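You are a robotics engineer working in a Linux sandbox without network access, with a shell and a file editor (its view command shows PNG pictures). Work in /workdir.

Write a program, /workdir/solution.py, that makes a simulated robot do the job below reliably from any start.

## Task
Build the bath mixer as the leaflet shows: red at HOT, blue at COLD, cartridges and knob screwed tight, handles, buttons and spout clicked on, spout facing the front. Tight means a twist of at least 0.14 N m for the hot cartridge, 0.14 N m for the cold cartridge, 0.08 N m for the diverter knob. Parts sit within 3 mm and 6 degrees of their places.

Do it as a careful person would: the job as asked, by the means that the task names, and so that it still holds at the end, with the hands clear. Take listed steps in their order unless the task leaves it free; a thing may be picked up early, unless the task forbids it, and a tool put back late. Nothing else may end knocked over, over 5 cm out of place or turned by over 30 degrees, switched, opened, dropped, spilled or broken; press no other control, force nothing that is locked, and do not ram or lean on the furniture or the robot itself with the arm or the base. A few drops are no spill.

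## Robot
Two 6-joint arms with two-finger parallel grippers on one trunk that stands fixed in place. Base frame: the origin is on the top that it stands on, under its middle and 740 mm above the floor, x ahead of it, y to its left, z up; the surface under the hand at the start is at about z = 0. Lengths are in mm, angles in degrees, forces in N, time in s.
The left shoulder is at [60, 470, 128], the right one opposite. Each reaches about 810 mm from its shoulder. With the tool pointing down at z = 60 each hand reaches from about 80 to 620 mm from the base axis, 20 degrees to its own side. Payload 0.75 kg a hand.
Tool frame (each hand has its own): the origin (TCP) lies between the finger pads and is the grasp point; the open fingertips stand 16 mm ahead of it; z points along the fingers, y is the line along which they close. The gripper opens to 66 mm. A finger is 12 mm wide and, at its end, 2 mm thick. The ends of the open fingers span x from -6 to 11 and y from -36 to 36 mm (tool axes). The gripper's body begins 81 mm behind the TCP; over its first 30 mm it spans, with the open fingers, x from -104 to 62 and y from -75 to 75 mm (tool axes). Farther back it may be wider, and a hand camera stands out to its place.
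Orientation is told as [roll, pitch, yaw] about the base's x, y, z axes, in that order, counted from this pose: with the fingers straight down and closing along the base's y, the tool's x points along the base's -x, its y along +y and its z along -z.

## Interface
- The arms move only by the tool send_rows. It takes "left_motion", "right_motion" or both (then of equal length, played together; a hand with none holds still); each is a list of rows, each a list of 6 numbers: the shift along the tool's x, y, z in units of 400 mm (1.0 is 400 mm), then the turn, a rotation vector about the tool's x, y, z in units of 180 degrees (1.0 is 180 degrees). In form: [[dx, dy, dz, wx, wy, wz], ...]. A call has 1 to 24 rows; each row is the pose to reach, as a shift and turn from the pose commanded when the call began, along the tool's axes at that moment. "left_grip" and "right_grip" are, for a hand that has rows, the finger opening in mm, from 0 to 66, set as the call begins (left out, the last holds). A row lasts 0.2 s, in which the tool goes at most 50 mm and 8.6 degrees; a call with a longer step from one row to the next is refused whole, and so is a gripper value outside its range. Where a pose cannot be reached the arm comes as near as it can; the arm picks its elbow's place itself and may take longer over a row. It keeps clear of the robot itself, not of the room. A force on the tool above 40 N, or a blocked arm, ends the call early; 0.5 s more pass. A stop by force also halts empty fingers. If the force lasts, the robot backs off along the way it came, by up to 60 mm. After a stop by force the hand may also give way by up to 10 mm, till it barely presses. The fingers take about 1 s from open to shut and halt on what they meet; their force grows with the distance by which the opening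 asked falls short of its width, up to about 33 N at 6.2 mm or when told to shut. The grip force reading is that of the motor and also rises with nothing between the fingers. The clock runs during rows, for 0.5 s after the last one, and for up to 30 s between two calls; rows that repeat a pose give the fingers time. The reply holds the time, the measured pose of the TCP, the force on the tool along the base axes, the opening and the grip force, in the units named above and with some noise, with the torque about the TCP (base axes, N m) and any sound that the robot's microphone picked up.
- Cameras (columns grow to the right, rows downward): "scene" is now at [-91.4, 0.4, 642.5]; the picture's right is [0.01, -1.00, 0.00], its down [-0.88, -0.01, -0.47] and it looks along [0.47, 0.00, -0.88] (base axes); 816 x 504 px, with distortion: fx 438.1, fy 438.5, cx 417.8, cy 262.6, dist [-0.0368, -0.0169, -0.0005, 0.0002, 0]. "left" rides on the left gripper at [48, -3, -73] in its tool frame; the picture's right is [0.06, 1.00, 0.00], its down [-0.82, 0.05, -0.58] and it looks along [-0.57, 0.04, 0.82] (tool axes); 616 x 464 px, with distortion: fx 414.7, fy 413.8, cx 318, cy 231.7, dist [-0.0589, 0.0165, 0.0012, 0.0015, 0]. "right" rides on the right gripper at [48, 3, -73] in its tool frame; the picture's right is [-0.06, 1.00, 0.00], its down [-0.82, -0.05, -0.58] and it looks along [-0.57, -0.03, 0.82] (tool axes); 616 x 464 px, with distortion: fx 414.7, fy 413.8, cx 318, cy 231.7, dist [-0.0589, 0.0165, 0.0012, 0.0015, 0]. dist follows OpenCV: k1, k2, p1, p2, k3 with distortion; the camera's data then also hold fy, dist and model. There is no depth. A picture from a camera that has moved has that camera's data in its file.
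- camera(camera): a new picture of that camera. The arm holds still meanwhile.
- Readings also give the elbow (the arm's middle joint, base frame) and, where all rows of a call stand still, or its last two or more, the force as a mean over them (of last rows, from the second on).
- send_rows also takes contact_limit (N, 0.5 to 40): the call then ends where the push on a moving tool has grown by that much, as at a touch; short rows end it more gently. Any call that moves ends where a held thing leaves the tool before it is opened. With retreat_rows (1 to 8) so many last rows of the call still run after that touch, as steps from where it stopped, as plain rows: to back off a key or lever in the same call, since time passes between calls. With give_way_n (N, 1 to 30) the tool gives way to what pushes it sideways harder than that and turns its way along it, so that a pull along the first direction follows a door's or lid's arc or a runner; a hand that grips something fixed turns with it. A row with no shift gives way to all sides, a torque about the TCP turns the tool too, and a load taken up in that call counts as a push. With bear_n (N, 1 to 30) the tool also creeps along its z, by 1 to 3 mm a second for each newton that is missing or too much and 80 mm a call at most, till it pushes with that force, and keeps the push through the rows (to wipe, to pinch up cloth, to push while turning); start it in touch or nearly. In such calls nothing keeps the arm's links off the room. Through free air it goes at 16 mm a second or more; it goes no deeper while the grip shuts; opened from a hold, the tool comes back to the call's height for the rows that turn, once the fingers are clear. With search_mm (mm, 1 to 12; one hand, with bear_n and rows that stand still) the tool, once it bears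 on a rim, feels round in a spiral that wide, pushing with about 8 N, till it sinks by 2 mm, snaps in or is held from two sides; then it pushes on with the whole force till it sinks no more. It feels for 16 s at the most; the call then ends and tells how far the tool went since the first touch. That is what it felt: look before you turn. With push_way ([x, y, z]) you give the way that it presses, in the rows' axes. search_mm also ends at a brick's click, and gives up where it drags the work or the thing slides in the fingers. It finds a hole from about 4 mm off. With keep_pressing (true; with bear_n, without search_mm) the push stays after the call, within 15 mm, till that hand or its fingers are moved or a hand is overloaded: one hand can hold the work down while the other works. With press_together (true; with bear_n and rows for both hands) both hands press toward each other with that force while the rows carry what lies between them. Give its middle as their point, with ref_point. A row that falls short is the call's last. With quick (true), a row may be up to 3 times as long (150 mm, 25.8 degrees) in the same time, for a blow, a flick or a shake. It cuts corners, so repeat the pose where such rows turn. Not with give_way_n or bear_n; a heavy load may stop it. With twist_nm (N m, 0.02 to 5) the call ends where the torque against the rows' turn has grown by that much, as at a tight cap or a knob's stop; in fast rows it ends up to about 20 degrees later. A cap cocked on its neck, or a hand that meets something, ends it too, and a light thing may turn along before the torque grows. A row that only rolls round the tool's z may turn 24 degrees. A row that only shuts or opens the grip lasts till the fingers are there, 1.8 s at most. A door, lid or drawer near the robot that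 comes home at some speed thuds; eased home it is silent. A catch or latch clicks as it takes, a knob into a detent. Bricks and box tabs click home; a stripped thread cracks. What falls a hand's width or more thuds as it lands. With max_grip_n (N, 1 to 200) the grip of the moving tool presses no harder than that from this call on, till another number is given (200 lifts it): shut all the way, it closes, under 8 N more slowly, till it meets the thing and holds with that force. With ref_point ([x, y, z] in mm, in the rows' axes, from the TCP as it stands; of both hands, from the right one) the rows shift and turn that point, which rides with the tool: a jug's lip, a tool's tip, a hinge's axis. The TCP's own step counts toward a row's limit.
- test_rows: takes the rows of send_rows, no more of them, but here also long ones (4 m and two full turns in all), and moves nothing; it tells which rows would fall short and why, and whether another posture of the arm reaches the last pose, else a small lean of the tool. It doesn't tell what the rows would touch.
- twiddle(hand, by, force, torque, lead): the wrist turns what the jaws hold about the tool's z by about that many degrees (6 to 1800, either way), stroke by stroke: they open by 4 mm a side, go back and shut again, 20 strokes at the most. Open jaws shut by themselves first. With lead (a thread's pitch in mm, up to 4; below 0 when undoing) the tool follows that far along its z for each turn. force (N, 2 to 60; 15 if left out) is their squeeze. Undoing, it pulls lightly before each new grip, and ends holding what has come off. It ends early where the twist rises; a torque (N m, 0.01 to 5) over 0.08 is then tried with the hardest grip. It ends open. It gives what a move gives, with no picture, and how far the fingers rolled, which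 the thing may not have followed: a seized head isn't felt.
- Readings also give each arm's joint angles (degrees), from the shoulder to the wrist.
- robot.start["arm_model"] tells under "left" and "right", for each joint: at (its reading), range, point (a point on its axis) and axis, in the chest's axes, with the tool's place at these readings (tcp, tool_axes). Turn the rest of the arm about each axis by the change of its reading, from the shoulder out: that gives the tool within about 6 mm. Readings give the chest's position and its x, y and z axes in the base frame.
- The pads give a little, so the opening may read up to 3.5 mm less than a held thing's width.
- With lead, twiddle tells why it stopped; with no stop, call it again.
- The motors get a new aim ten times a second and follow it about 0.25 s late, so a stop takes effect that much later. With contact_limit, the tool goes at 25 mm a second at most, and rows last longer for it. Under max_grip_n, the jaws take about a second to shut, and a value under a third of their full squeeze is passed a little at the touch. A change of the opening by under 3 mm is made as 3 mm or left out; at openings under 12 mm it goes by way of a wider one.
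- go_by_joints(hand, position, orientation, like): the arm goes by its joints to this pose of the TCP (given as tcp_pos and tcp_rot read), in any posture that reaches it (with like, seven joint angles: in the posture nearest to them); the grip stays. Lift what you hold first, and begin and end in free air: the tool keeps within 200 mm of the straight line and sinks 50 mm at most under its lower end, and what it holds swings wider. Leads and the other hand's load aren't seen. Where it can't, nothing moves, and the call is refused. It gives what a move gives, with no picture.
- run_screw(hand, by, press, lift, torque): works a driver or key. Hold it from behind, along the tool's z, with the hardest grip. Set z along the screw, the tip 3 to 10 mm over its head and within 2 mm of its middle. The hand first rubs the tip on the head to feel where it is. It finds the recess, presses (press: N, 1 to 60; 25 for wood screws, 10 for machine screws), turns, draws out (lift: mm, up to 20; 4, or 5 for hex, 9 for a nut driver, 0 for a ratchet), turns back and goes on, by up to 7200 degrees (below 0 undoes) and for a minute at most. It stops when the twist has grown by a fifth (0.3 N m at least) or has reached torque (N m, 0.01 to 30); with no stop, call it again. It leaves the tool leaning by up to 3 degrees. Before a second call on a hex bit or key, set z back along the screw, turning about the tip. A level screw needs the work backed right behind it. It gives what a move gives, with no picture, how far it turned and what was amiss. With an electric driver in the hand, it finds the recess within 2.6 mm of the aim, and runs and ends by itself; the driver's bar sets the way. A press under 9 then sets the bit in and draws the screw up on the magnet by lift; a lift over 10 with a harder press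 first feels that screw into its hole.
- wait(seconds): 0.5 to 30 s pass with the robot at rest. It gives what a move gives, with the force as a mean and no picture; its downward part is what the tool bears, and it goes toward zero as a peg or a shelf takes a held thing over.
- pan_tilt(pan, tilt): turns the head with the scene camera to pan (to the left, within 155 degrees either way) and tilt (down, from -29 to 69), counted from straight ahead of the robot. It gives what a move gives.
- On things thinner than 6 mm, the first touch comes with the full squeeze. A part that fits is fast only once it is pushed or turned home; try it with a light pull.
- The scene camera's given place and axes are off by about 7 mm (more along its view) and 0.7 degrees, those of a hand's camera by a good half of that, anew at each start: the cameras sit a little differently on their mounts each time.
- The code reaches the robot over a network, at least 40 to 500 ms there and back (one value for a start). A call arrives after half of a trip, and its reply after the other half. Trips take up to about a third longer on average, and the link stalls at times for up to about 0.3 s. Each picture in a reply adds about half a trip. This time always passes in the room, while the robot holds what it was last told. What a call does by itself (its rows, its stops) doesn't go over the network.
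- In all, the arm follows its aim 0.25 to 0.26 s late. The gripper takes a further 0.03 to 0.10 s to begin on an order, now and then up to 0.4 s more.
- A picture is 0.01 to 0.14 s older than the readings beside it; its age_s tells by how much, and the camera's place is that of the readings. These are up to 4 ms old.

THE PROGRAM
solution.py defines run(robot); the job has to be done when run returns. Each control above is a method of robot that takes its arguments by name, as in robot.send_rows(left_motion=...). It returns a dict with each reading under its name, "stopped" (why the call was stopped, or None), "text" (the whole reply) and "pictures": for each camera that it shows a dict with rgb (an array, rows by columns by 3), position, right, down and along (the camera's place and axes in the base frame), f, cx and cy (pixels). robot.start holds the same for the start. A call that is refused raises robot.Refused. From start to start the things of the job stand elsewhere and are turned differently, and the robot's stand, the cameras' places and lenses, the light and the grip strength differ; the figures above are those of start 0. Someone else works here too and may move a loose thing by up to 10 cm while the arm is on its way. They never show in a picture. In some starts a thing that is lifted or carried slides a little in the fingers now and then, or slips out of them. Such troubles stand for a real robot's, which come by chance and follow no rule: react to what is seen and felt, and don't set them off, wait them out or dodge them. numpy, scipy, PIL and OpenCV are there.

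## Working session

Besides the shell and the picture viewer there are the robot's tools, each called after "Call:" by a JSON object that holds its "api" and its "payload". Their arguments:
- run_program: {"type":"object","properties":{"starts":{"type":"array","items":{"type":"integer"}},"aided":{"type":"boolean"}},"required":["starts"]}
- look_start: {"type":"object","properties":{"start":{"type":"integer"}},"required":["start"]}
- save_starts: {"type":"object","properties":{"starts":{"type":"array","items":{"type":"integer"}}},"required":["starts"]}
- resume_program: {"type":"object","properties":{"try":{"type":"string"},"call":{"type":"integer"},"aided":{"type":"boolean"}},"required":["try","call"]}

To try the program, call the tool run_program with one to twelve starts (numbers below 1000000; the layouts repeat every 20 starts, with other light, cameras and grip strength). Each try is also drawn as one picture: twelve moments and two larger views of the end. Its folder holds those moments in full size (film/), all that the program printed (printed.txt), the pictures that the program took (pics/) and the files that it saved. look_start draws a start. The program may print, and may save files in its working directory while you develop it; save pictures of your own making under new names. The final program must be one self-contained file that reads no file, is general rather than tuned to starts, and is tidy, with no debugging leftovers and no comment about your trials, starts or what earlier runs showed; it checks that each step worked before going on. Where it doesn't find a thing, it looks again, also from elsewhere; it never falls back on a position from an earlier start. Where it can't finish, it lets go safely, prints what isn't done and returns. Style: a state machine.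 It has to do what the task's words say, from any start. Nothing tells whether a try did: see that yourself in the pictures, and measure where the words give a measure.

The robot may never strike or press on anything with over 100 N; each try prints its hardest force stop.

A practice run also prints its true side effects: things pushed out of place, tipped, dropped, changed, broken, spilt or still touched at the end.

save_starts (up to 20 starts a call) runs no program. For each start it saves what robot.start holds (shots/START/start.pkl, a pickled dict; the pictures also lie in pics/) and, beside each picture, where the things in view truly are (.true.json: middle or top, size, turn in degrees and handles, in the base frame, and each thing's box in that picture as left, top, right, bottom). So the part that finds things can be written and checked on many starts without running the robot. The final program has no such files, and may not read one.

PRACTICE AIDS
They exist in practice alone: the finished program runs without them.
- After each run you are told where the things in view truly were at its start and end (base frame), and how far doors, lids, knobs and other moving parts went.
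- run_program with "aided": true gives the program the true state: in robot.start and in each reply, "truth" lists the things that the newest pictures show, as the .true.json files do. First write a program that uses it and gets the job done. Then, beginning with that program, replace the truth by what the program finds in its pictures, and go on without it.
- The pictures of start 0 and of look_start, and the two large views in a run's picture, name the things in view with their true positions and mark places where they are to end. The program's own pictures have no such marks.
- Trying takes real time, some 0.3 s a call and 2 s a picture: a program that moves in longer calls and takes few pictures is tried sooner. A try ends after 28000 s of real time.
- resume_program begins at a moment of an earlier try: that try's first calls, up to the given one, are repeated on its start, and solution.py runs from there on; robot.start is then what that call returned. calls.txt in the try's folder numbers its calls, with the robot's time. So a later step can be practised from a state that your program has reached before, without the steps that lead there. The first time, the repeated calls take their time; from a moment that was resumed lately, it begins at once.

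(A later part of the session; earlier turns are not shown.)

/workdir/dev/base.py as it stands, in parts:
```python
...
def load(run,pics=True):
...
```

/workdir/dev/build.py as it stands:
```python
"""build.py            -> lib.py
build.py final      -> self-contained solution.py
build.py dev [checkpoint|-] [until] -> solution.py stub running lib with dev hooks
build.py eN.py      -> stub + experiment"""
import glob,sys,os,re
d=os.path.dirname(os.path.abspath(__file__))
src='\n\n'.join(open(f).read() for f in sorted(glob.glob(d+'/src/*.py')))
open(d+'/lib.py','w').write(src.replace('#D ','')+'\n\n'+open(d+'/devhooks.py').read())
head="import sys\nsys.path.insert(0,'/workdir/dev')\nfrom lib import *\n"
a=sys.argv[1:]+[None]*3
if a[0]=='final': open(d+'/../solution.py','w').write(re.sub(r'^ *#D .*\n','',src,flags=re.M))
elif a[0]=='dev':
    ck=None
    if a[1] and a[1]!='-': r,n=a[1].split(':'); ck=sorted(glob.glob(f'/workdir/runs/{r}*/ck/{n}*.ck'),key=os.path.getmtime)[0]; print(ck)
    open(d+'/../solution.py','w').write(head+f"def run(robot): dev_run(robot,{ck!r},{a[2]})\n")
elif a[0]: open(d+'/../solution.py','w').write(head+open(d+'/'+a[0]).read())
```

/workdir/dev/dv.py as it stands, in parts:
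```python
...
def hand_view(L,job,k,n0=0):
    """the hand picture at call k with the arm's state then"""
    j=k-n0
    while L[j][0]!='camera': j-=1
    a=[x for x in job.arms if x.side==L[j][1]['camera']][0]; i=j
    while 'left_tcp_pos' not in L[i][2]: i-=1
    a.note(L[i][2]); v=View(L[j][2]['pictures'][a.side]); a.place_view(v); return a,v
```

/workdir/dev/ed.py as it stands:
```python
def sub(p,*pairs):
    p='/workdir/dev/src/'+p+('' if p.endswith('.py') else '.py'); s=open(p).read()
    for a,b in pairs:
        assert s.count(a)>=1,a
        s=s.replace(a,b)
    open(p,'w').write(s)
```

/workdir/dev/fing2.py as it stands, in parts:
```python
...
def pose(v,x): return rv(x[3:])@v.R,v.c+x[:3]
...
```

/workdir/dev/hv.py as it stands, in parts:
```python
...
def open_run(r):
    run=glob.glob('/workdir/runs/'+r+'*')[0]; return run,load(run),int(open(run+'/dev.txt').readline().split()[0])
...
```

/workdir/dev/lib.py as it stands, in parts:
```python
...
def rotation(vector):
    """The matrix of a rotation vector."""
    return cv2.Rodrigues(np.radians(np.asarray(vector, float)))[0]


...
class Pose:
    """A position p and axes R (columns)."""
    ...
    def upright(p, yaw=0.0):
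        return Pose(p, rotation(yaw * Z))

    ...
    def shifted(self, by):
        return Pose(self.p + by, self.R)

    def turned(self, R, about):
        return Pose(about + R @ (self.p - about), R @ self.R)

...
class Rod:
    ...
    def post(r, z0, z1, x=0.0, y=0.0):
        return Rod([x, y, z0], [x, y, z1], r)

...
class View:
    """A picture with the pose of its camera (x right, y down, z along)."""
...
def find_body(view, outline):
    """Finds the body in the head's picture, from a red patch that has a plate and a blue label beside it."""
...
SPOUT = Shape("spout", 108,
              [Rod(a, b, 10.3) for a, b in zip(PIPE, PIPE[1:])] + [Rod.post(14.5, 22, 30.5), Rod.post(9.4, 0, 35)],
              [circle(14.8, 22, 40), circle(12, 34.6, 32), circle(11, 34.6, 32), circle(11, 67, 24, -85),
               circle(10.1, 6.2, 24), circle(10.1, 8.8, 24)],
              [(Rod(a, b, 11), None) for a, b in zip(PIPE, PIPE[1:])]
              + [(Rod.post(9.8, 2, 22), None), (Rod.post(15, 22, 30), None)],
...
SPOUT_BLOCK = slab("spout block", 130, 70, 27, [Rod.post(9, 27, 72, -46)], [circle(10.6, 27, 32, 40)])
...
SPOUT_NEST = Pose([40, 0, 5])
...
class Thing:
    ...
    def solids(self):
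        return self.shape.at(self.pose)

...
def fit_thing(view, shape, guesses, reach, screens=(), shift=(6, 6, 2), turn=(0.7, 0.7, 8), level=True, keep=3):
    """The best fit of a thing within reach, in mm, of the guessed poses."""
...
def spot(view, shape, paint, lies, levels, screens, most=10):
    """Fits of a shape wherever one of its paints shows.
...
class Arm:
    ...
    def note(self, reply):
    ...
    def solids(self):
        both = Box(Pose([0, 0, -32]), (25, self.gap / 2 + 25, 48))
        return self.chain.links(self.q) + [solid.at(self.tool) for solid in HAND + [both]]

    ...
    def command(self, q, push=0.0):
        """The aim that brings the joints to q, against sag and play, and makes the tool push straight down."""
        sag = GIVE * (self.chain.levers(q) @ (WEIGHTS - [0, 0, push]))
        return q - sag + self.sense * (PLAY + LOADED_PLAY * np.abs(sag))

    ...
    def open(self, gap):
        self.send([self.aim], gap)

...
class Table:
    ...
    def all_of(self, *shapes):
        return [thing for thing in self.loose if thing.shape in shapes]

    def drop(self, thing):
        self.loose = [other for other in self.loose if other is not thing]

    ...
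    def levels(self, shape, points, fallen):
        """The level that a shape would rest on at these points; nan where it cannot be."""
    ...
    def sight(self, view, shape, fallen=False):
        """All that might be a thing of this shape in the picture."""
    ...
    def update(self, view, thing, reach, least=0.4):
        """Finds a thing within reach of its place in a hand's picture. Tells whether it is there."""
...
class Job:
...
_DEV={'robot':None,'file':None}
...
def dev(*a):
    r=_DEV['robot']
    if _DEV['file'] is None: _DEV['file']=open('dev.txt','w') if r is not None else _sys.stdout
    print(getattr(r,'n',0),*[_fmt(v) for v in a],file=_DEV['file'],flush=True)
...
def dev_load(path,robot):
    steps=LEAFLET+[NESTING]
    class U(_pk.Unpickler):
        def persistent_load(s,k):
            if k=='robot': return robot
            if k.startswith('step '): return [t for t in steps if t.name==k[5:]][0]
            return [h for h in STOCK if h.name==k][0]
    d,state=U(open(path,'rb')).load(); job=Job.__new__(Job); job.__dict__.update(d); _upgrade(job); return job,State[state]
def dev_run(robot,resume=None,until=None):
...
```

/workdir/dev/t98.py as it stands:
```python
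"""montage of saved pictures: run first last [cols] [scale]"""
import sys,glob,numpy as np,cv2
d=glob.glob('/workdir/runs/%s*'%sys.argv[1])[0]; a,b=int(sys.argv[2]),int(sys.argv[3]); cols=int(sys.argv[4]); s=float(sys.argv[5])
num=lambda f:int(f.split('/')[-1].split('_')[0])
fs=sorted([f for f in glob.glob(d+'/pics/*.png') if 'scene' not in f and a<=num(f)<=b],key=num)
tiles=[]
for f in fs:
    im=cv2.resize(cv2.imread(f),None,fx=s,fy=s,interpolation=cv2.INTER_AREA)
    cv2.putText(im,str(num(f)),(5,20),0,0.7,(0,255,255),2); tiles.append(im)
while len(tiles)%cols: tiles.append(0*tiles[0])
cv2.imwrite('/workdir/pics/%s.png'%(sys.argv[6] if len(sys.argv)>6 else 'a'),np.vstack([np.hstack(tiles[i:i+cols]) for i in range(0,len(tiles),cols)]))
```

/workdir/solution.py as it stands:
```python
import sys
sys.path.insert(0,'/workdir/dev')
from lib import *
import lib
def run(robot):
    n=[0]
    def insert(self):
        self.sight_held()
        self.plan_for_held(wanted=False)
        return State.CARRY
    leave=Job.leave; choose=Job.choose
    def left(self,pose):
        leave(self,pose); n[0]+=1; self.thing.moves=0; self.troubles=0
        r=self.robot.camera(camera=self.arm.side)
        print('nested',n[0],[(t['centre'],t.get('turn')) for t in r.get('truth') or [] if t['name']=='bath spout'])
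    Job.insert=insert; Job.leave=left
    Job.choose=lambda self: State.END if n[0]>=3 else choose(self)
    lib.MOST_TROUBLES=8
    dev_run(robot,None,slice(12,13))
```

```bash
cd /workdir; awk '$1>=87 && $1<=116' runs/068_start370/dev.txt | cut -c1-150; python3 dev/t98.py 068_start370 85 135 4 0.7 m1
```

```text
87 held [0.1 0.2 0.8] [-0.4 0.5 -0.6] 0.63 0.61 0.16 0.00 21.2
87 held [-3.0 -0.1 3.0] [-0.2 -3.0 -0.0] 0.65 0.61 0.14 0.00 21.2
87 plan right spout into its block 1.81 [450.8 -321.9 5.5] [450.8 -321.5 6.8] [22.0 16.0 102.0 -4.0 59.0 -126.0] [21.0 17.0 100.0 -3.0 61.0 -127.0] le
87 -- CARRY spout t 175.0
90 -- NEST spout t 183.8
91 held [3.5 0.0 -0.3] [-0.0 4.3 0.1] 0.63 0.42 0.12 0.00 21.2
91 held [0.1 -0.0 -0.1] [0.0 0.1 0.1] 0.64 0.63 0.13 0.00 21.2
91 uncover [-13.2 7.2 10.0] 0.73
93 held [-0.1 -0.0 0.1] [0.1 -0.1 0.1] 0.69 0.67 0.14 0.00 21.2
93 held [-0.4 -0.0 0.3] [0.0 -0.4 0.0] 0.67 0.67 0.13 0.00 21.2
93 seen [-0.9 -0.1 0.4] -0.17 0.56 0.56 0.00
93 lies 0.08 1.12
101 lined up [1.4 -0.4 5.7]
102 lowered [-0.3 0.8 21.1] 0.00 0.00
103 lowered [0.3 0.6 17.4] 0.00 2.40
104 lowered [-0.3 -0.3 13.0] 0.00 2.70
105 lowered [0.3 0.1 5.4] 0.00 2.60
106 lowered [0.5 0.2 -0.3] 0.00 6.0
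107 held [0.2 -0.0 0.5] [-0.0 0.3 -0.1] 0.63 0.59 0.16 0.00 21.2
107 held [11.3 0.8 1.1] [-1.1 17.4 -4.0] 0.49 0.59 0.17 0.00 21.2
107 nested [0.4 -0.1 -0.3] 0.30
111 -- CHOOSE spout t 214.3
111 plan right spout 11.0 [449.9 -321.6 6.2] [349.5 7.8 68.5] [21.0 17.0 100.0 -2.0 61.0 -127.0] [59.0 44.0 42.0 -2.0 93.0 -120.0] lean 2.00 tilt 0.00
111 -- APPROACH spout t 214.3
114 seen [-5.1 6.4 1.4] 11.7 0.65 0.51 0.00
114 lies 0.32 1.15
114 seen [-1.5 13.5 1.4] -0.52 0.33 0.00 0.00
114 table [362.0 8.0 0.0] blo74(465,358) blo63(410,-296) col84(188,-74) sea80(285,479) but78(432,289) sea78(250,398) shr77(161,38) but77(452,330) kno7
114 PRINT spout: the part is not as it was seen
114 -- SEARCH spout t 217.5
```

View /workdir/pics/m1.png

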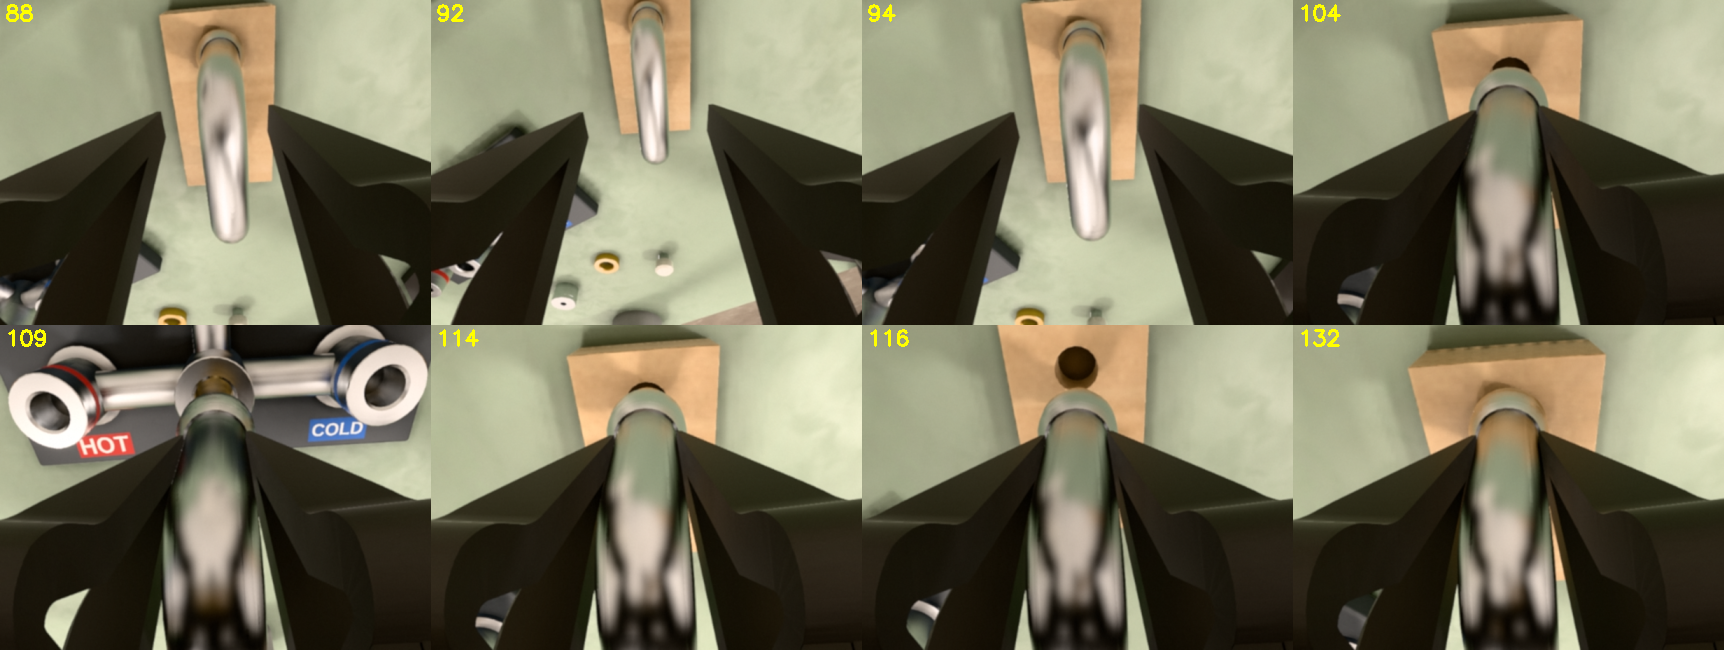

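```bash
cd /workdir; python3 dev/t98.py 068_start370 133 146 2 1 m1; cd dev; python3 - <<'E'
from hv import *
run,L,n0=open_run('068_start370')
for k in range(104,115):
    n,kw,r,t=L[k-n0]
    if 'right_tcp_pos' in r: print(k,n,r['right_tcp_pos'],r['right_tcp_rot'],r['right_wrist_force'],r['right_finger_gap'],[l for l in r['text'].split('\n') if 'heard' in l])
    else: print(k,n,[(t['name'],t['centre'],[v for q,v in t.items() if 'yaw' in q or 'turn' in q]) for t in r.get('truth') or [] if 'spout' in t['name'] and 'collar' not in t['name']])
E
```

```text
104 send_rows [451.7, -329.2, 75.8] [0.6, -0.8, 149.5] [1.4, 0.0, 2.7] 21.2 []
105 send_rows [452.2, -328.8, 68.2] [0.6, -0.8, 149.5] [1.0, 0.7, 2.6] 21.2 []
106 send_rows [452.4, -328.7, 62.5] [0.6, -0.8, 149.5] [2.4, 0.4, 6.0] 21.2 []
107 camera [('bath spout', [418.0, -310.0, 62.0], [-118.0]), ('spout block', [419.0, -311.0, 36.0], [-119.0])]
108 send_rows [452.5, -328.6, 62.4] [0.6, -0.8, 149.5] [5.4, 2.0, 5.5] 21.2 []
109 send_rows [452.4, -328.7, 64.8] [0.4, -0.7, 149.7] [-1.7, -1.2, 2.4] 36.0 []
110 send_rows [457.2, -327.5, 140.6] [0.2, -0.3, 149.8] [1.1, 1.8, -6.4] 36.0 []
111 camera [('bath spout', [402.0, -321.0, 58.0], [-85.0]), ('spout block', [410.0, -304.0, 36.0], [-108.0])]
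112 send_rows [443.5, -325.2, 210.0] [0.0, 0.8, 148.8] [0.7, -0.2, -6.4] 36.0 []
113 send_rows [443.4, -325.2, 210.0] [0.2, 0.9, 148.8] [1.8, -0.7, -6.7] 42.1 []
114 camera [('bath spout', [402.0, -321.0, 58.0], [-85.0]), ('spout block', [410.0, -304.0, 36.0], [-108.0])]
```

View /workdir/pics/m1.png

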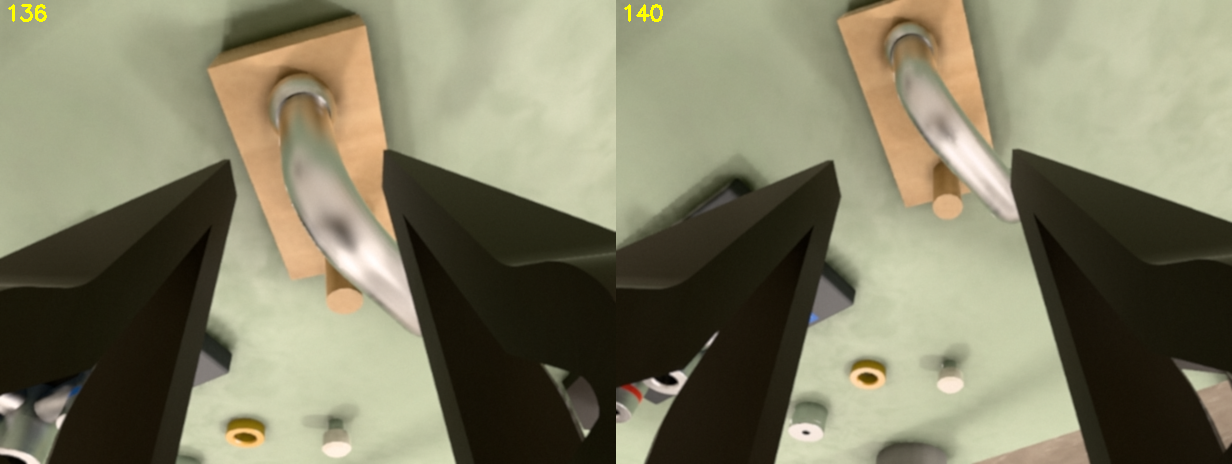

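```bash
cd /workdir/dev; export OMP_NUM_THREADS=1; cat > /tmp/p.py <<'E'
from ed import sub
sub('50_table',('''        if shape is SPOUT and not fallen:
            nests = [block.pose @ Pose.upright([0, 0, 0], end) @ SPOUT_NEST
                     for block in self.all_of(SPOUT_BLOCK) for end in (0, 180)]
            return [fit_thing(view, shape, [nest], 14, screens, turn=(1, 1, 4)) for nest in nests]
''','''        standing = self.sight_standing(view, range(12, 360, 8) if fallen else [0], screens) if shape is SPOUT else []
        if shape is SPOUT and not fallen:
            return standing
'''),('''        return [thing for paint in shape.paints if lies
                for thing in spot(rest, shape, paint, lies, lambda at: self.levels(shape, at, fallen), screens)]
''','''        return standing + [thing for paint in shape.paints if lies for thing in spot(
            rest, shape, paint, lies, lambda at: self.levels(shape, at, fallen), screens)]

    def sight_standing(self, view, swings, screens):
        """Fits of the spout in a hole at either end of its block, swung round by one of these angles."""
        nests = [block.pose @ Pose.upright([0, 0, 0], end) @ SPOUT_NEST
                 for block in self.all_of(SPOUT_BLOCK) for end in (0, 180)]
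        return [fit_thing(view, SPOUT, [nest @ Pose(R=rotation(swing * Z)) for swing in swings],
                          14 if len(swings) == 1 else 5, screens, turn=(1, 1, 4)) for nest in nests]
'''),('''        if block and self.update(view, block, reach + 6, 0.3):
            # The block shows better where the spout stands than the spout itself, which may lean in it.
            foot = Pose.upright(block.pose(SPOUT_NEST.p), pose.yaw)
            guesses, reach, slack = [foot.turned(turn, foot.p) for turn in turns], 2, ((0.7, 0.7, 0.5), (2, 2, 6))
''','''        rises = ()
        if block and self.update(view, block, reach + 6, 0.3):
            # The block shows better where the spout stands than the spout itself, which may lean in it.
            foot, rises = Pose.upright(block.pose(SPOUT_NEST.p), pose.yaw), (8, 13, 18)
            guesses, reach, slack = [foot.turned(turn, foot.p) for turn in turns], 2, ((0.7, 0.7, 0.5), (2, 2, 6))
'''),('''        if reach > 10 and not block:
''','''        if rises:
            # It may also hang part way down the hole, with its outlet on the post.
            guesses = [guess @ Pose(rise * Z, rotation(-0.68 * rise * Y)) for guess in guesses for rise in rises]
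            hanging = fit_thing(view, shape, guesses, reach, screens, 1.5, (3, 3, 6), keep=5)
            #D dev('hanging', hanging.support - seen.support, seen.support, hanging.support, hanging.pose.p - foot.p, hanging.pose.tilt)
            seen = hanging if hanging.support > seen.support + 0.15 else seen
        if reach > 10 and not block:
'''))
sub('70_job',('''        shifts = 10 * Z + np.arange''','''        shifts = (10 + 15 * (self.troubles % 4)) * Z + np.arange'''))
E
PYTHONPATH=. python3 /tmp/p.py; python3 build.py; cat > t100.py <<'E'
"""spout in block: normal against hanging"""
from hv import *
import io
for run in sorted(sum([glob.glob('/workdir/runs/%s*/'%p) for p in sys.argv[1:]],[])):
    if not os.path.exists(run+'dev.txt'): continue
    ls=[l.split() for l in open(run+'dev.txt') if '-- APPROACH spout' in l or '-- GRASP spout' in l]
    if not ls: continue
    L=load(run.rstrip('/')); n0=int(open(run+'dev.txt').readline().split()[0])
    for l in ls:
        k=int(l[0])
        try:
            job=dev_load(run+'ck/%d_%s.ck'%(k,l[2]),None)[0]; j=k-n0+1
            if job.thing.fallen: continue
            while L[j][0]!='camera': j+=1
            a,v=hand_view(L,job,j+n0,n0)
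        except Exception as e: continue
        f=lib._DEV['file']=io.StringIO()
        ok=job.table.update(v,job.thing,22 if l[2]=='APPROACH' else 6)
        for x in f.getvalue().split('\n'):
            if 'hanging' in x: print(x[10:],run.split('/')[-2],k,l[2],ok)
E
(python3 t100.py 057 059 > /tmp/a.txt & python3 t100.py 055 056 064 067 068 > /tmp/b.txt; wait); cat /tmp/a.txt /tmp/b.txt | wc -l; cat /tmp/a.txt /tmp/b.txt | sort -g -r | head -12; grep "CHOOSE spout" ../runs/067_start363/dev.txt
```

```text
134
0.03 0.20 0.23 [-0.2 2.0 8.1] 4.2 055_start1025 806 APPROACH False
-0.03 0.80 0.77 [2.5 -1.8 5.2] 7.2 057_start207 724 APPROACH True
-0.05 0.74 0.69 [3.2 0.1 5.8] 6.9 059_start309 751 APPROACH True
-0.05 0.33 0.28 [-1.3 -1.5 8.1] 5.3 068_start370 111 APPROACH False
-0.09 0.81 0.72 [2.8 -1.5 4.8] 7.1 057_start207 728 GRASP True
-0.09 0.45 0.36 [-0.3 1.5 7.9] 5.3 056_start1025 774 GRASP True
-0.10 0.74 0.64 [2.8 -0.0 6.4] 6.7 057_start219 760 APPROACH True
-0.11 0.84 0.73 [2.7 -0.9 6.4] 6.1 055_start1021 881 APPROACH True
-0.11 0.59 0.48 [3.4 -0.1 5.7] 7.6 057_start208 800 GRASP True
-0.12 0.87 0.74 [2.9 -1.2 6.0] 6.3 059_start301 802 APPROACH True
-0.12 0.84 0.73 [3.2 -2.1 5.9] 8.1 057_start218 767 APPROACH True
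-0.12 0.80 0.68 [3.6 -0.0 5.9] 7.6 064_start349 759 APPROACH True
750 -- CHOOSE spout t 1236.0
```

```bash
cd /workdir/dev; cat > e69.py <<'E'
import lib,os
def run(robot):
    load=lib.dev_load
    def patched(path,r):
        job,state=load(path,r)
        for arm in job.arms:
            arm.note(r.start); arm.aim=arm.command(arm.q)
        return job,state
    lib.dev_load=patched
    lib.MOST_TROUBLES=8
    if '370' in os.getcwd():
        Job.confirm_collar=lambda *a:None
        dev_run(robot,'/workdir/runs/068_start370/ck/111_CHOOSE.ck')
    else: dev_run(robot,'/workdir/runs/067_start363/ck/750_CHOOSE.ck')
E
python3 build.py e69.py; sed -n 108,112p ../runs/068_start370/calls.txt
```

```text
108 209.9 s send_rows
109 211.9 s send_rows
110 214.3 s send_rows
111 214.5 s camera
112 216.6 s send_rows
```

Call:
{"api": "resume_program", "payload": {"try": "066_start363", "call": 850}}

```text
start 363: the program ran to its end; ended at 1492 s after 45 calls; force stops 0; side effects: none; picture: runs/069_start363/film.png
truly, at the start (base frame, mm): valve seat middle [279.0, 541.0, 6.0], turned -140.0 degrees; valve shroud middle [563.0, 231.0, 14.0], turned -9.0 degrees; valve seat middle [139.0, -9.0, 6.0], turned 147.0 degrees; valve shroud middle [234.0, 350.0, 14.0], turned 127.0 degrees; spout collar middle [185.0, -162.0, 6.0], turned 178.0 degrees; hot cartridge middle [397.0, 417.0, 35.0], turned -91.0 degrees; hot cross handle middle [303.0, 245.0, 14.0], turned -79.0 degrees; hot index button middle [395.0, 312.0, 20.0], turned -91.0 degrees; cold cartridge middle [396.0, 362.0, 35.0], turned -91.0 degrees; cold cross handle middle [104.0, 180.0, 14.0], turned -84.0 degrees; cold index button middle [394.0, 267.0, 20.0], turned -91.0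 degrees; bath spout middle [331.0, -281.0, 62.0], turned -79.0 degrees; diverter knob middle [85.0, -318.0, 15.0], turned 81.0 degrees; spout block middle [333.0, -280.0, 36.0], turned -79.0 degrees; cartridge block middle [395.0, 342.0, 9.0], turned -91.0 degrees; mixer leaflet middle [545.0, -91.0, 133.0], turned -84.0 degrees
truly, at the end (base frame, mm): valve seat middle [308.0, 90.0, 59.0], turned 143.0 degrees; valve shroud middle [307.0, -91.0, 92.0], turned -70.0 degrees; valve shroud middle [307.0, 91.0, 92.0], turned 89.0 degrees; spout collar middle [308.0, 0.0, 84.0], turned 179.0 degrees; hot cartridge middle [308.0, 90.0, 95.0], turned -132.0 degrees; hot cross handle middle [308.0, 90.0, 122.0], turned -91.0 degrees; hot index button middle [308.0, 90.0, 137.0], turned -131.0 degrees; cold cartridge middle [308.0, -90.0, 95.0], turned 167.0 degrees; cold cross handle middle [308.0, -90.0, 122.0], turned -179.0 degrees; cold index button middle [308.0, -90.0, 137.0], turned -166.0 degrees; bath spout middle [266.0, -1.0, 123.0], turned -89.0 degrees; diverter knob middle [363.0, 0.0, 85.0], turned 176.0 degrees
spout: mounted
The mixer is built.
```

Call:
{"api": "resume_program", "payload": {"try": "068_start370", "call": 110}}

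```text
start 370: the program ran to its end; ended at 453 s after 92 calls; force stops 0; side effects: none; picture: runs/070_start370/film.png
truly, at the start (base frame, mm): valve seat middle [297.0, 469.0, 6.0], turned 129.0 degrees; valve shroud middle [170.0, 33.0, 14.0], turned -132.0 degrees; valve seat middle [261.0, 389.0, 6.0], turned 58.0 degrees; valve shroud middle [499.0, 13.0, 14.0], turned 67.0 degrees; spout collar middle [195.0, -80.0, 6.0], turned -96.0 degrees; hot cartridge middle [509.0, 414.0, 35.0], turned -116.0 degrees; hot cross handle middle [168.0, 261.0, 14.0], turned -128.0 degrees; hot index button middle [462.0, 320.0, 20.0], turned -116.0 degrees; cold cartridge middle [484.0, 365.0, 35.0], turned -116.0 degrees; cold cross handle middle [348.0, 296.0, 14.0], turned -63.0 degrees; cold index button middle [442.0, 279.0, 20.0], turned -116.0 degrees; bath spout middle [419.0, -311.0, 62.0], turned -119.0 degrees; diverter knob middle [155.0, -161.0, 15.0], turned 72.0 degrees; spout block middle [420.0, -312.0, 36.0], turned -119.0 degrees; cartridge block middle [475.0, 347.0, 9.0], turned -116.0 degrees; bath mixer body middle [370.0, 0.0, 42.0], turned -90.0 degrees
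truly, at the end (base frame, mm): valve seat middle [297.0, 469.0, 6.0], turned 129.0 degrees; valve shroud middle [170.0, 33.0, 14.0], turned -132.0 degrees; valve seat middle [261.0, 389.0, 6.0], turned 58.0 degrees; valve shroud middle [499.0, 13.0, 14.0], turned 67.0 degrees; spout collar middle [195.0, -80.0, 6.0], turned -96.0 degrees; hot cartridge middle [509.0, 414.0, 35.0], turned -116.0 degrees; hot cross handle middle [168.0, 261.0, 14.0], turned -128.0 degrees; hot index button middle [462.0, 320.0, 20.0], turned -116.0 degrees; cold cartridge middle [484.0, 365.0, 35.0], turned -116.0 degrees; cold cross handle middle [348.0, 296.0, 14.0], turned -63.0 degrees; cold index button middle [442.0, 279.0, 20.0], turned -116.0 degrees; bath spout middle [316.0, 0.0, 123.0], turned -90.0 degrees; diverter knob middle [155.0, -161.0, 15.0], turned 72.0 degrees
spout: the part is not as it was seen
spout: the part is not under the hand
spout: mounted
The mixer is built.
```

```bash
cd /workdir/dev; export OMP_NUM_THREADS=1; grep -h "hanging\|PRINT\|grip \|seen" ../runs/069_start363/dev.txt ../runs/070_start370/dev.txt | cut -c1-110; cat > t101.py <<'E'
"""swung-in-block scores where the spout lies on the table"""
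from hv import *
for run in sorted(sum([glob.glob('/workdir/runs/%s*/'%p) for p in sys.argv[1:]],[])):
    if not os.path.exists(run+'dev.txt') or int(run.rstrip('/').split('start')[-1])%20 not in (1,5,7): continue
    ls=[l.split() for l in open(run+'dev.txt') if '-- CHOOSE' in l]
    L=load(run.rstrip('/')); n0=int(open(run+'dev.txt').readline().split()[0])
    if n0: continue
    job=dev_load(run+'ck/%s_CHOOSE.ck'%ls[0][0],None)[0]; t=job.table
    for s in t.all_of(SPOUT): t.drop(s)
    out=[]
    for n,kw,r,tag in L[:int(ls[0][0])+1]:
        if n=='camera' and kw['camera']=='scene':
            v=View(r['pictures']['scene']); v.screens=[s for a in job.arms for s in a.solids()]
            f=find_body(v,t.assembly_outline); v.pose=v.pose.shifted(t.body.p-f.pose.p)
            c=t.sight(v,SPOUT,True)
            out.append('%.2f/%.2f'%(max([x.score for x in c if not x.fallen]+[0]),max([x.score for x in c if x.fallen]+[0])))
    print(run.split('/')[-2],'swung/lying',*out,flush=True)
E
(python3 t101.py 057 059 > /tmp/a.txt & python3 t101.py 055 056 064 > /tmp/b.txt; wait); cat /tmp/a.txt /tmp/b.txt
```

```text
755 seen [-13.5 6.7 0.5] -2.46 0.27 0.25 0.00
755 seen [-11.9 4.9 0.1] -2.85 0.48 0.35 0.00
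757 seen [-2.6 4.7 1.9] 1.22 0.34 0.28 0.00
757 seen [5.4 -0.1 2.6] -0.07 0.33 0.21 0.00
757 hanging 0.24 0.33 0.57 [0.7 0.5 14.4] 9.0
763 grip 21.1 33.2
792 PRINT spout: mounted
795 PRINT The mixer is built.
114 seen [-5.0 6.5 2.4] 11.6 0.63 0.49 0.00
114 seen [-1.8 14.0 2.4] -2.26 0.25 0.01 0.00
114 hanging 0.01 0.25 0.27 [-0.8 -0.2 7.9] 5.5
114 PRINT spout: the part is not as it was seen
159 seen [-1.1 1.4 -1.2] -0.00 0.54 0.37 0.00
159 seen [4.2 3.9 -0.8] -3.6 0.51 0.34 0.00
159 hanging 0.01 0.51 0.52 [1.6 0.6 6.3] 8.5
161 seen [-1.8 -0.4 -2.3] -0.28 0.58 0.34 0.00
161 seen [-2.0 -0.6 -2.3] -0.60 0.37 0.25 0.00
161 hanging 0.12 0.37 0.49 [2.3 0.6 7.2] 7.9
161 PRINT spout: the part is not under the hand
164 seen [0.5 1.0 -0.1] 0.09 0.61 0.38 0.00
164 seen [-0.9 -0.3 -2.5] -0.22 0.47 0.32 0.00
164 hanging 0.16 0.47 0.63 [2.3 0.7 5.7] 9.1
166 seen [-0.8 -0.7 -0.2] 0.12 0.50 0.29 0.00
166 seen [-1.8 -0.8 -5.9] -0.80 0.29 0.18 0.00
166 hanging 0.24 0.29 0.54 [1.7 -0.1 7.3] 8.2
171 grip 21.2 33.2
201 PRINT spout: mounted
203 PRINT The mixer is built.
057_start201 swung/lying 0.00/0.45 0.00/0.44 0.00/0.44 0.02/0.34
057_start205 swung/lying 0.11/0.44 0.11/0.45 0.16/0.47 0.13/0.44
057_start207 swung/lying 0.00/0.33 0.00/0.33 0.02/0.33 0.00/0.35
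057_start221 swung/lying 0.00/0.32 0.02/0.36 0.00/0.44 0.03/0.38
057_start225 swung/lying 0.10/0.43 0.16/0.44 0.11/0.46 0.10/0.44
057_start245 swung/lying 0.10/0.45 0.08/0.46 0.13/0.45 0.09/0.38
059_start245 swung/lying 0.10/0.41 0.09/0.43 0.13/0.52 0.08/0.36
059_start301 swung/lying 0.00/0.48 0.00/0.51 0.00/0.02 0.00/0.45
059_start307 swung/lying 0.10/0.49 0.08/0.50 0.00/0.03 0.00/0.46
055_start1021 swung/lying 0.04/0.34 0.02/0.30 0.00/0.35 0.02/0.34
055_start1025 swung/lying 0.15/0.43 0.16/0.46 0.00/0.14 0.15/0.42 0.20/0.47
055_start1041 swung/lying 0.02/0.43 0.02/0.41 0.00/0.46 0.07/0.34
055_start1047 swung/lying 0.00/0.37 0.00/0.37 0.08/0.37 0.00/0.31
055_start1087 swung/lying 0.00/0.44 0.00/0.47 0.04/0.48 0.00/0.42
064_start341 swung/lying 0.03/0.47 0.03/0.43 0.01/0.03 0.00/0.44
064_start345 swung/lying 0.11/0.39 0.12/0.44 0.16/0.50 0.16/0.42
064_start347 swung/lying 0.05/0.30 0.08/0.31 0.09/0.40 0.00/0.26
```

```bash
cd /workdir/runs; for r in 064_start350 064_start348; do echo == $r; n=$(grep -n "out of reach" $r/dev.txt | head -1 | cut -d: -f1); sed -n "$((n-17)),$((n+8))p" $r/dev.txt | grep -v "table\|lies" | cut -c1-200; done; cat 05[5-9]*/printed.txt 06[04-7]*/printed.txt | grep -v "mounted\|is built" | sed 's/hot \|cold //; s/[0-9]\+/N/g' | sort | uniq -c | sort -rn | head -40
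```

```text
== 064_start350
396 PRINT cold shroud: mounted
396 -- CHOOSE diverter knob t 692.6
398 plan right diverter knob 20.0 [156.0 -165.3 -0.2] [414.2 -5.2 75.5] [72.0 3.0 128.0 2.0 44.0 -16.0] [53.0 49.0 35.0 -1.0 89.0 0.0] lean 6.0 tilt 0.13 0.00
398 -- APPROACH diverter knob t 692.6
403 seen [0.0 -0.4 -0.1] -0.78 0.76 0.76 0.00
405 plan right diverter knob 20.0 [156.0 -165.7 -0.3] [414.2 -5.2 75.5] [72.0 3.0 128.0 2.0 43.0 -15.0] [53.0 49.0 35.0 -1.0 89.0 0.0] lean 6.0 tilt 0.00 0.00
405 -- GRASP diverter knob t 702.1
407 seen [0.2 -0.4 -0.1] -0.37 0.68 0.68 0.00
409 at grasp [0.0 0.3 -0.4]
411 grip 25.9 33.1
413 held [-1.3 0.1 1.1] [-0.1 -1.5 0.1] 0.65 0.54 0.52 0.00 25.9
413 -- CARRY diverter knob t 713.5
416 -- INSERT diverter knob t 722.2
417 held [1.2 0.1 -0.6] [-0.1 3.3 0.3] 0.62 0.54 0.47 0.00 25.9
417 held [0.1 -0.0 -0.1] [0.2 0.0 0.5] 0.57 0.54 0.45 0.00 25.9
417 body [0.4 -0.0 0.1] 0.04 0.81 155
417 PRINT diverter knob: the place is out of reach in this grip
417 -- CHOOSE diverter knob t 722.2
417 plan right None 0.37 [156.2 -166.1 -0.4] [230.0 0.0 0.0] [73.0 3.0 127.0 0.0 45.0 -13.0] [71.0 32.0 81.0 -1.0 62.0 -2.0] lean 4.4 tilt 0.00 0.00
417 -- CARRY diverter knob t 722.2
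420 -- SET_DOWN diverter knob t 729.5
421 held [1.1 0.0 -0.4] [-0.0 3.2 0.1] 0.65 0.62 0.52 0.00 25.9
429 lined up [-0.4 1.0 6.1]
430 lowered [-0.0 -0.1 3.3] 0.00 2.60
431 lowered [-0.1 -0.2 0.5] 0.00 5.9
== 064_start348
766 plan right spout 13.4 [401.8 -254.6 3.0] [343.1 -6.7 68.5] [34.0 17.0 100.0 -3.0 61.0 -157.0] [59.0 45.0 39.0 -3.0 94.0 -113.0] lean 0.00 tilt 0.15 0.00
766 -- APPROACH spout t 1279.2
771 seen [2.6 2.8 1.5] 1.30 0.62 0.62 0.00
771 seen [0.3 3.0 2.0] 0.09 0.87 0.82 0.00
771 plan right spout 12.7 [402.1 -251.5 5.0] [343.1 -6.7 68.5] [34.0 17.0 100.0 -3.0 61.0 -165.0] [59.0 45.0 40.0 -3.0 94.0 -123.0] lean 0.00 tilt 0.72 0.00
771 -- GRASP spout t 1290.3
773 seen [-0.4 0.6 0.1] 0.07 0.53 0.53 0.00
773 seen [-0.4 0.6 0.0] 0.06 0.80 0.69 0.00
775 at grasp [0.0 0.6 1.3]
777 grip 21.1 33.1
779 held [0.3 0.1 0.3] [-0.1 0.5 0.9] 0.76 0.70 0.22 0.00 21.1
779 -- CARRY spout t 1301.2
782 -- INSERT spout t 1309.5
783 held [4.9 0.0 -1.6] [-0.1 5.4 -0.3] 0.70 0.20 0.17 0.00 21.1
783 body [0.1 -0.2 0.3] -0.04 0.62 470
783 PRINT spout: the place is out of reach in this grip
783 -- CHOOSE spout t 1309.5
783 plan right spout into its block 7.4 [401.6 -250.9 5.1] [401.3 -250.9 6.4] [33.0 21.0 95.0 -1.0 68.0 -168.0] [33.0 21.0 94.0 -1.0 69.0 -168.0] lean 5.9 tilt 0.68 0.00
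783 -- CARRY spout t 1309.5
786 -- NEST spout t 1318.1
787 held [0.9 -0.0 1.8] [0.1 2.4 0.5] 0.77 0.63 0.22 0.00 21.1
787 uncover [-9.5 -3.1 10.0] 0.74
789 held [0.1 0.0 -0.1] [-0.1 0.1 -0.4] 0.80 0.80 0.24 0.00 21.1
789 seen [-0.1 -0.8 -0.1] -0.21 0.53 0.53 0.00
     17 spout: the part is not in sight
     15 valve seat: the part is not as it was seen
     10 valve seat: no hand can take the part
      6 handle: the part is not as it was seen
      5 spout: the part stopped N mm short
      5 spout: the part is not under the hand
      5 spout: the part is not as it was seen
      5 handle: the part is not under the hand
      4 spout: the spout does not go into its block
      4 cartridge: the part slipped out of the hand
      3 valve seat: the part is not under the hand
      3 valve seat: the part is not in sight
      3 spout: the place is out of reach in this grip
      3 spout: no grip: the hand was N mm off, the jaws N mm apart
      3 shroud: the part is not under the hand
      3 shroud: the part is not as it was seen
      3 diverter knob: the place is out of reach in this grip
      3 collar: the part is N mm aside, N mm high, N degrees askew
      3 Not done: spout
      2 spout: the block is not where it was
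      2 shroud: the part slipped out of the hand
      2 shroud: no grip: the hand was N mm off, the jaws N mm apart
      2 diverter knob: the part stopped N mm short
      2 diverter knob: the part is not as it was seen
      2 collar: the part is not as it was seen
      2 cartridge: the part is not screwed home
      1 valve seat: the part is not on the body
      1 valve seat: the part is N mm aside, N mm high, N degrees askew
      1 valve seat: no grip: the hand was N mm off, the jaws N mm apart
      1 spout: the part slipped out of the hand
      1 handle: the part stopped N mm short
      1 handle: the part slipped out of the hand
      1 collar: the spout does not go into its block
      1 collar: the part slipped out of the hand
      1 collar: the part is not under the hand
      1 collar: the part is N mm aside, -N mm high, N degrees askew
      1 collar: it has left its place
      1 button: the part is not pressed home
      1 Not done: valve seat, cold valve seat, hot cartridge, cold cartridge, hot shroud, cold shroud, diverter knob, hot handle, cold handle, hot button, cold button, collar, spout
```

```bash
cd /workdir/dev; cat > /tmp/p.py <<'E'
from ed import sub
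sub('50_table',('''        standing = self.sight_standing(view, range(12, 360, 8) if fallen else [0], screens) if shape is SPOUT else []
        if shape is SPOUT and not fallen:
            return standing
''','''        if shape is SPOUT and not fallen:
            return self.sight_nested(view, [0], 14, screens)
        swung = self.sight_nested(view, range(12, 350, 8), 5, screens) if shape is SPOUT else []
'''),('''        return standing + [thing for paint in shape.paints if lies for thing in spot(
            rest, shape, paint, lies, lambda at: self.levels(shape, at, fallen), screens)]

    def sight_standing(self, view, swings, screens):
''','''        return swung + [thing for paint in shape.paints if lies
                        for thing in spot(rest, shape, paint, lies, lambda at: self.levels(shape, at, fallen), screens)]

    def sight_nested(self, view, swings, reach, screens):
'''),('''        return [fit_thing(view, SPOUT, [nest @ Pose(R=rotation(swing * Z)) for swing in swings],
                          14 if len(swings) == 1 else 5, screens, turn=(1, 1, 4)) for nest in nests]
''','''        return [fit_thing(view, SPOUT, [nest @ Pose(R=rotation(swing * Z)) for swing in swings], reach, screens,
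                          turn=(1, 1, 4)) for nest in nests]
'''))
E
PYTHONPATH=. python3 /tmp/p.py; python3 build.py final; cd ..; python3 -c "import ast;ast.parse(open('solution.py').read())"; awk 'length>120' solution.py; grep -n "dev(\|#D\|pickle\|truth\|import " solution.py; diff dev/final_065.py solution.py; cp solution.py dev/final_071.py; rm -rf dev/src_071; cp -r dev/src dev/src_071
```

```text
        shifts = (10 + 15 * (self.troubles % 4)) * Z + np.arange(-40, 65, 5)[:, None] * unit(arm.tool.R[:, 0] * [1, 1, 0])
7:import copy
8:from dataclasses import dataclass, field
9:from enum import Enum, auto
10:from functools import cached_property
12:import cv2
13:import numpy as np
14:from scipy.optimize import least_squares
1271,1273c1271,1272
<             nests = [block.pose @ Pose.upright([0, 0, 0], end) @ SPOUT_NEST
<                      for block in self.all_of(SPOUT_BLOCK) for end in (0, 180)]
<             return [fit_thing(view, shape, [nest], 14, screens, turn=(1, 1, 4)) for nest in nests]
---
>             return self.sight_nested(view, [0], 14, screens)
>         swung = self.sight_nested(view, range(12, 350, 8), 5, screens) if shape is SPOUT else []
1277,1278c1276,1284
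<         return [thing for paint in shape.paints if lies
<                 for thing in spot(rest, shape, paint, lies, lambda at: self.levels(shape, at, fallen), screens)]
---
>         return swung + [thing for paint in shape.paints if lies
>                         for thing in spot(rest, shape, paint, lies, lambda at: self.levels(shape, at, fallen), screens)]
> 
>     def sight_nested(self, view, swings, reach, screens):
>         """Fits of the spout in a hole at either end of its block, swung round by one of these angles."""
>         nests = [block.pose @ Pose.upright([0, 0, 0], end) @ SPOUT_NEST
>                  for block in self.all_of(SPOUT_BLOCK) for end in (0, 180)]
>         return [fit_thing(view, SPOUT, [nest @ Pose(R=rotation(swing * Z)) for swing in swings], reach, screens,
>                           turn=(1, 1, 4)) for nest in nests]
1341a1348
>         rises = ()
1344c1351
<             foot = Pose.upright(block.pose(SPOUT_NEST.p), pose.yaw)
---
>             foot, rises = Pose.upright(block.pose(SPOUT_NEST.p), pose.yaw), (8, 13, 18)
1352a1360,1364
>         if rises:
>             # It may also hang part way down the hole, with its outlet on the post.
>             guesses = [guess @ Pose(rise * Z, rotation(-0.68 * rise * Y)) for guess in guesses for rise in rises]
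>             hanging = fit_thing(view, shape, guesses, reach, screens, 1.5, (3, 3, 6), keep=5)
>             seen = hanging if hanging.support > seen.support + 0.15 else seen
1881c1893
<         shifts = 10 * Z + np.arange(-40, 65, 5)[:, None] * unit(arm.tool.R[:, 0] * [1, 1, 0])
---
>         shifts = (10 + 15 * (self.troubles % 4)) * Z + np.arange(-40, 65, 5)[:, None] * unit(arm.tool.R[:, 0] * [1, 1, 0])
1901c1913,1914
<         if fit_thing(view, COLLAR, [home], 6, view.screens, (4, 4, 1), keep=5).score < 0.2:
---
>         shown = view.shows(view.project(seen_past(home(COLLAR.paints["brass"]), view.screens, view.eye)))
>         if shown.sum() > 4 and fit_thing(view, COLLAR, [home], 6, view.screens, (4, 4, 1), keep=5).score < 0.2:
```

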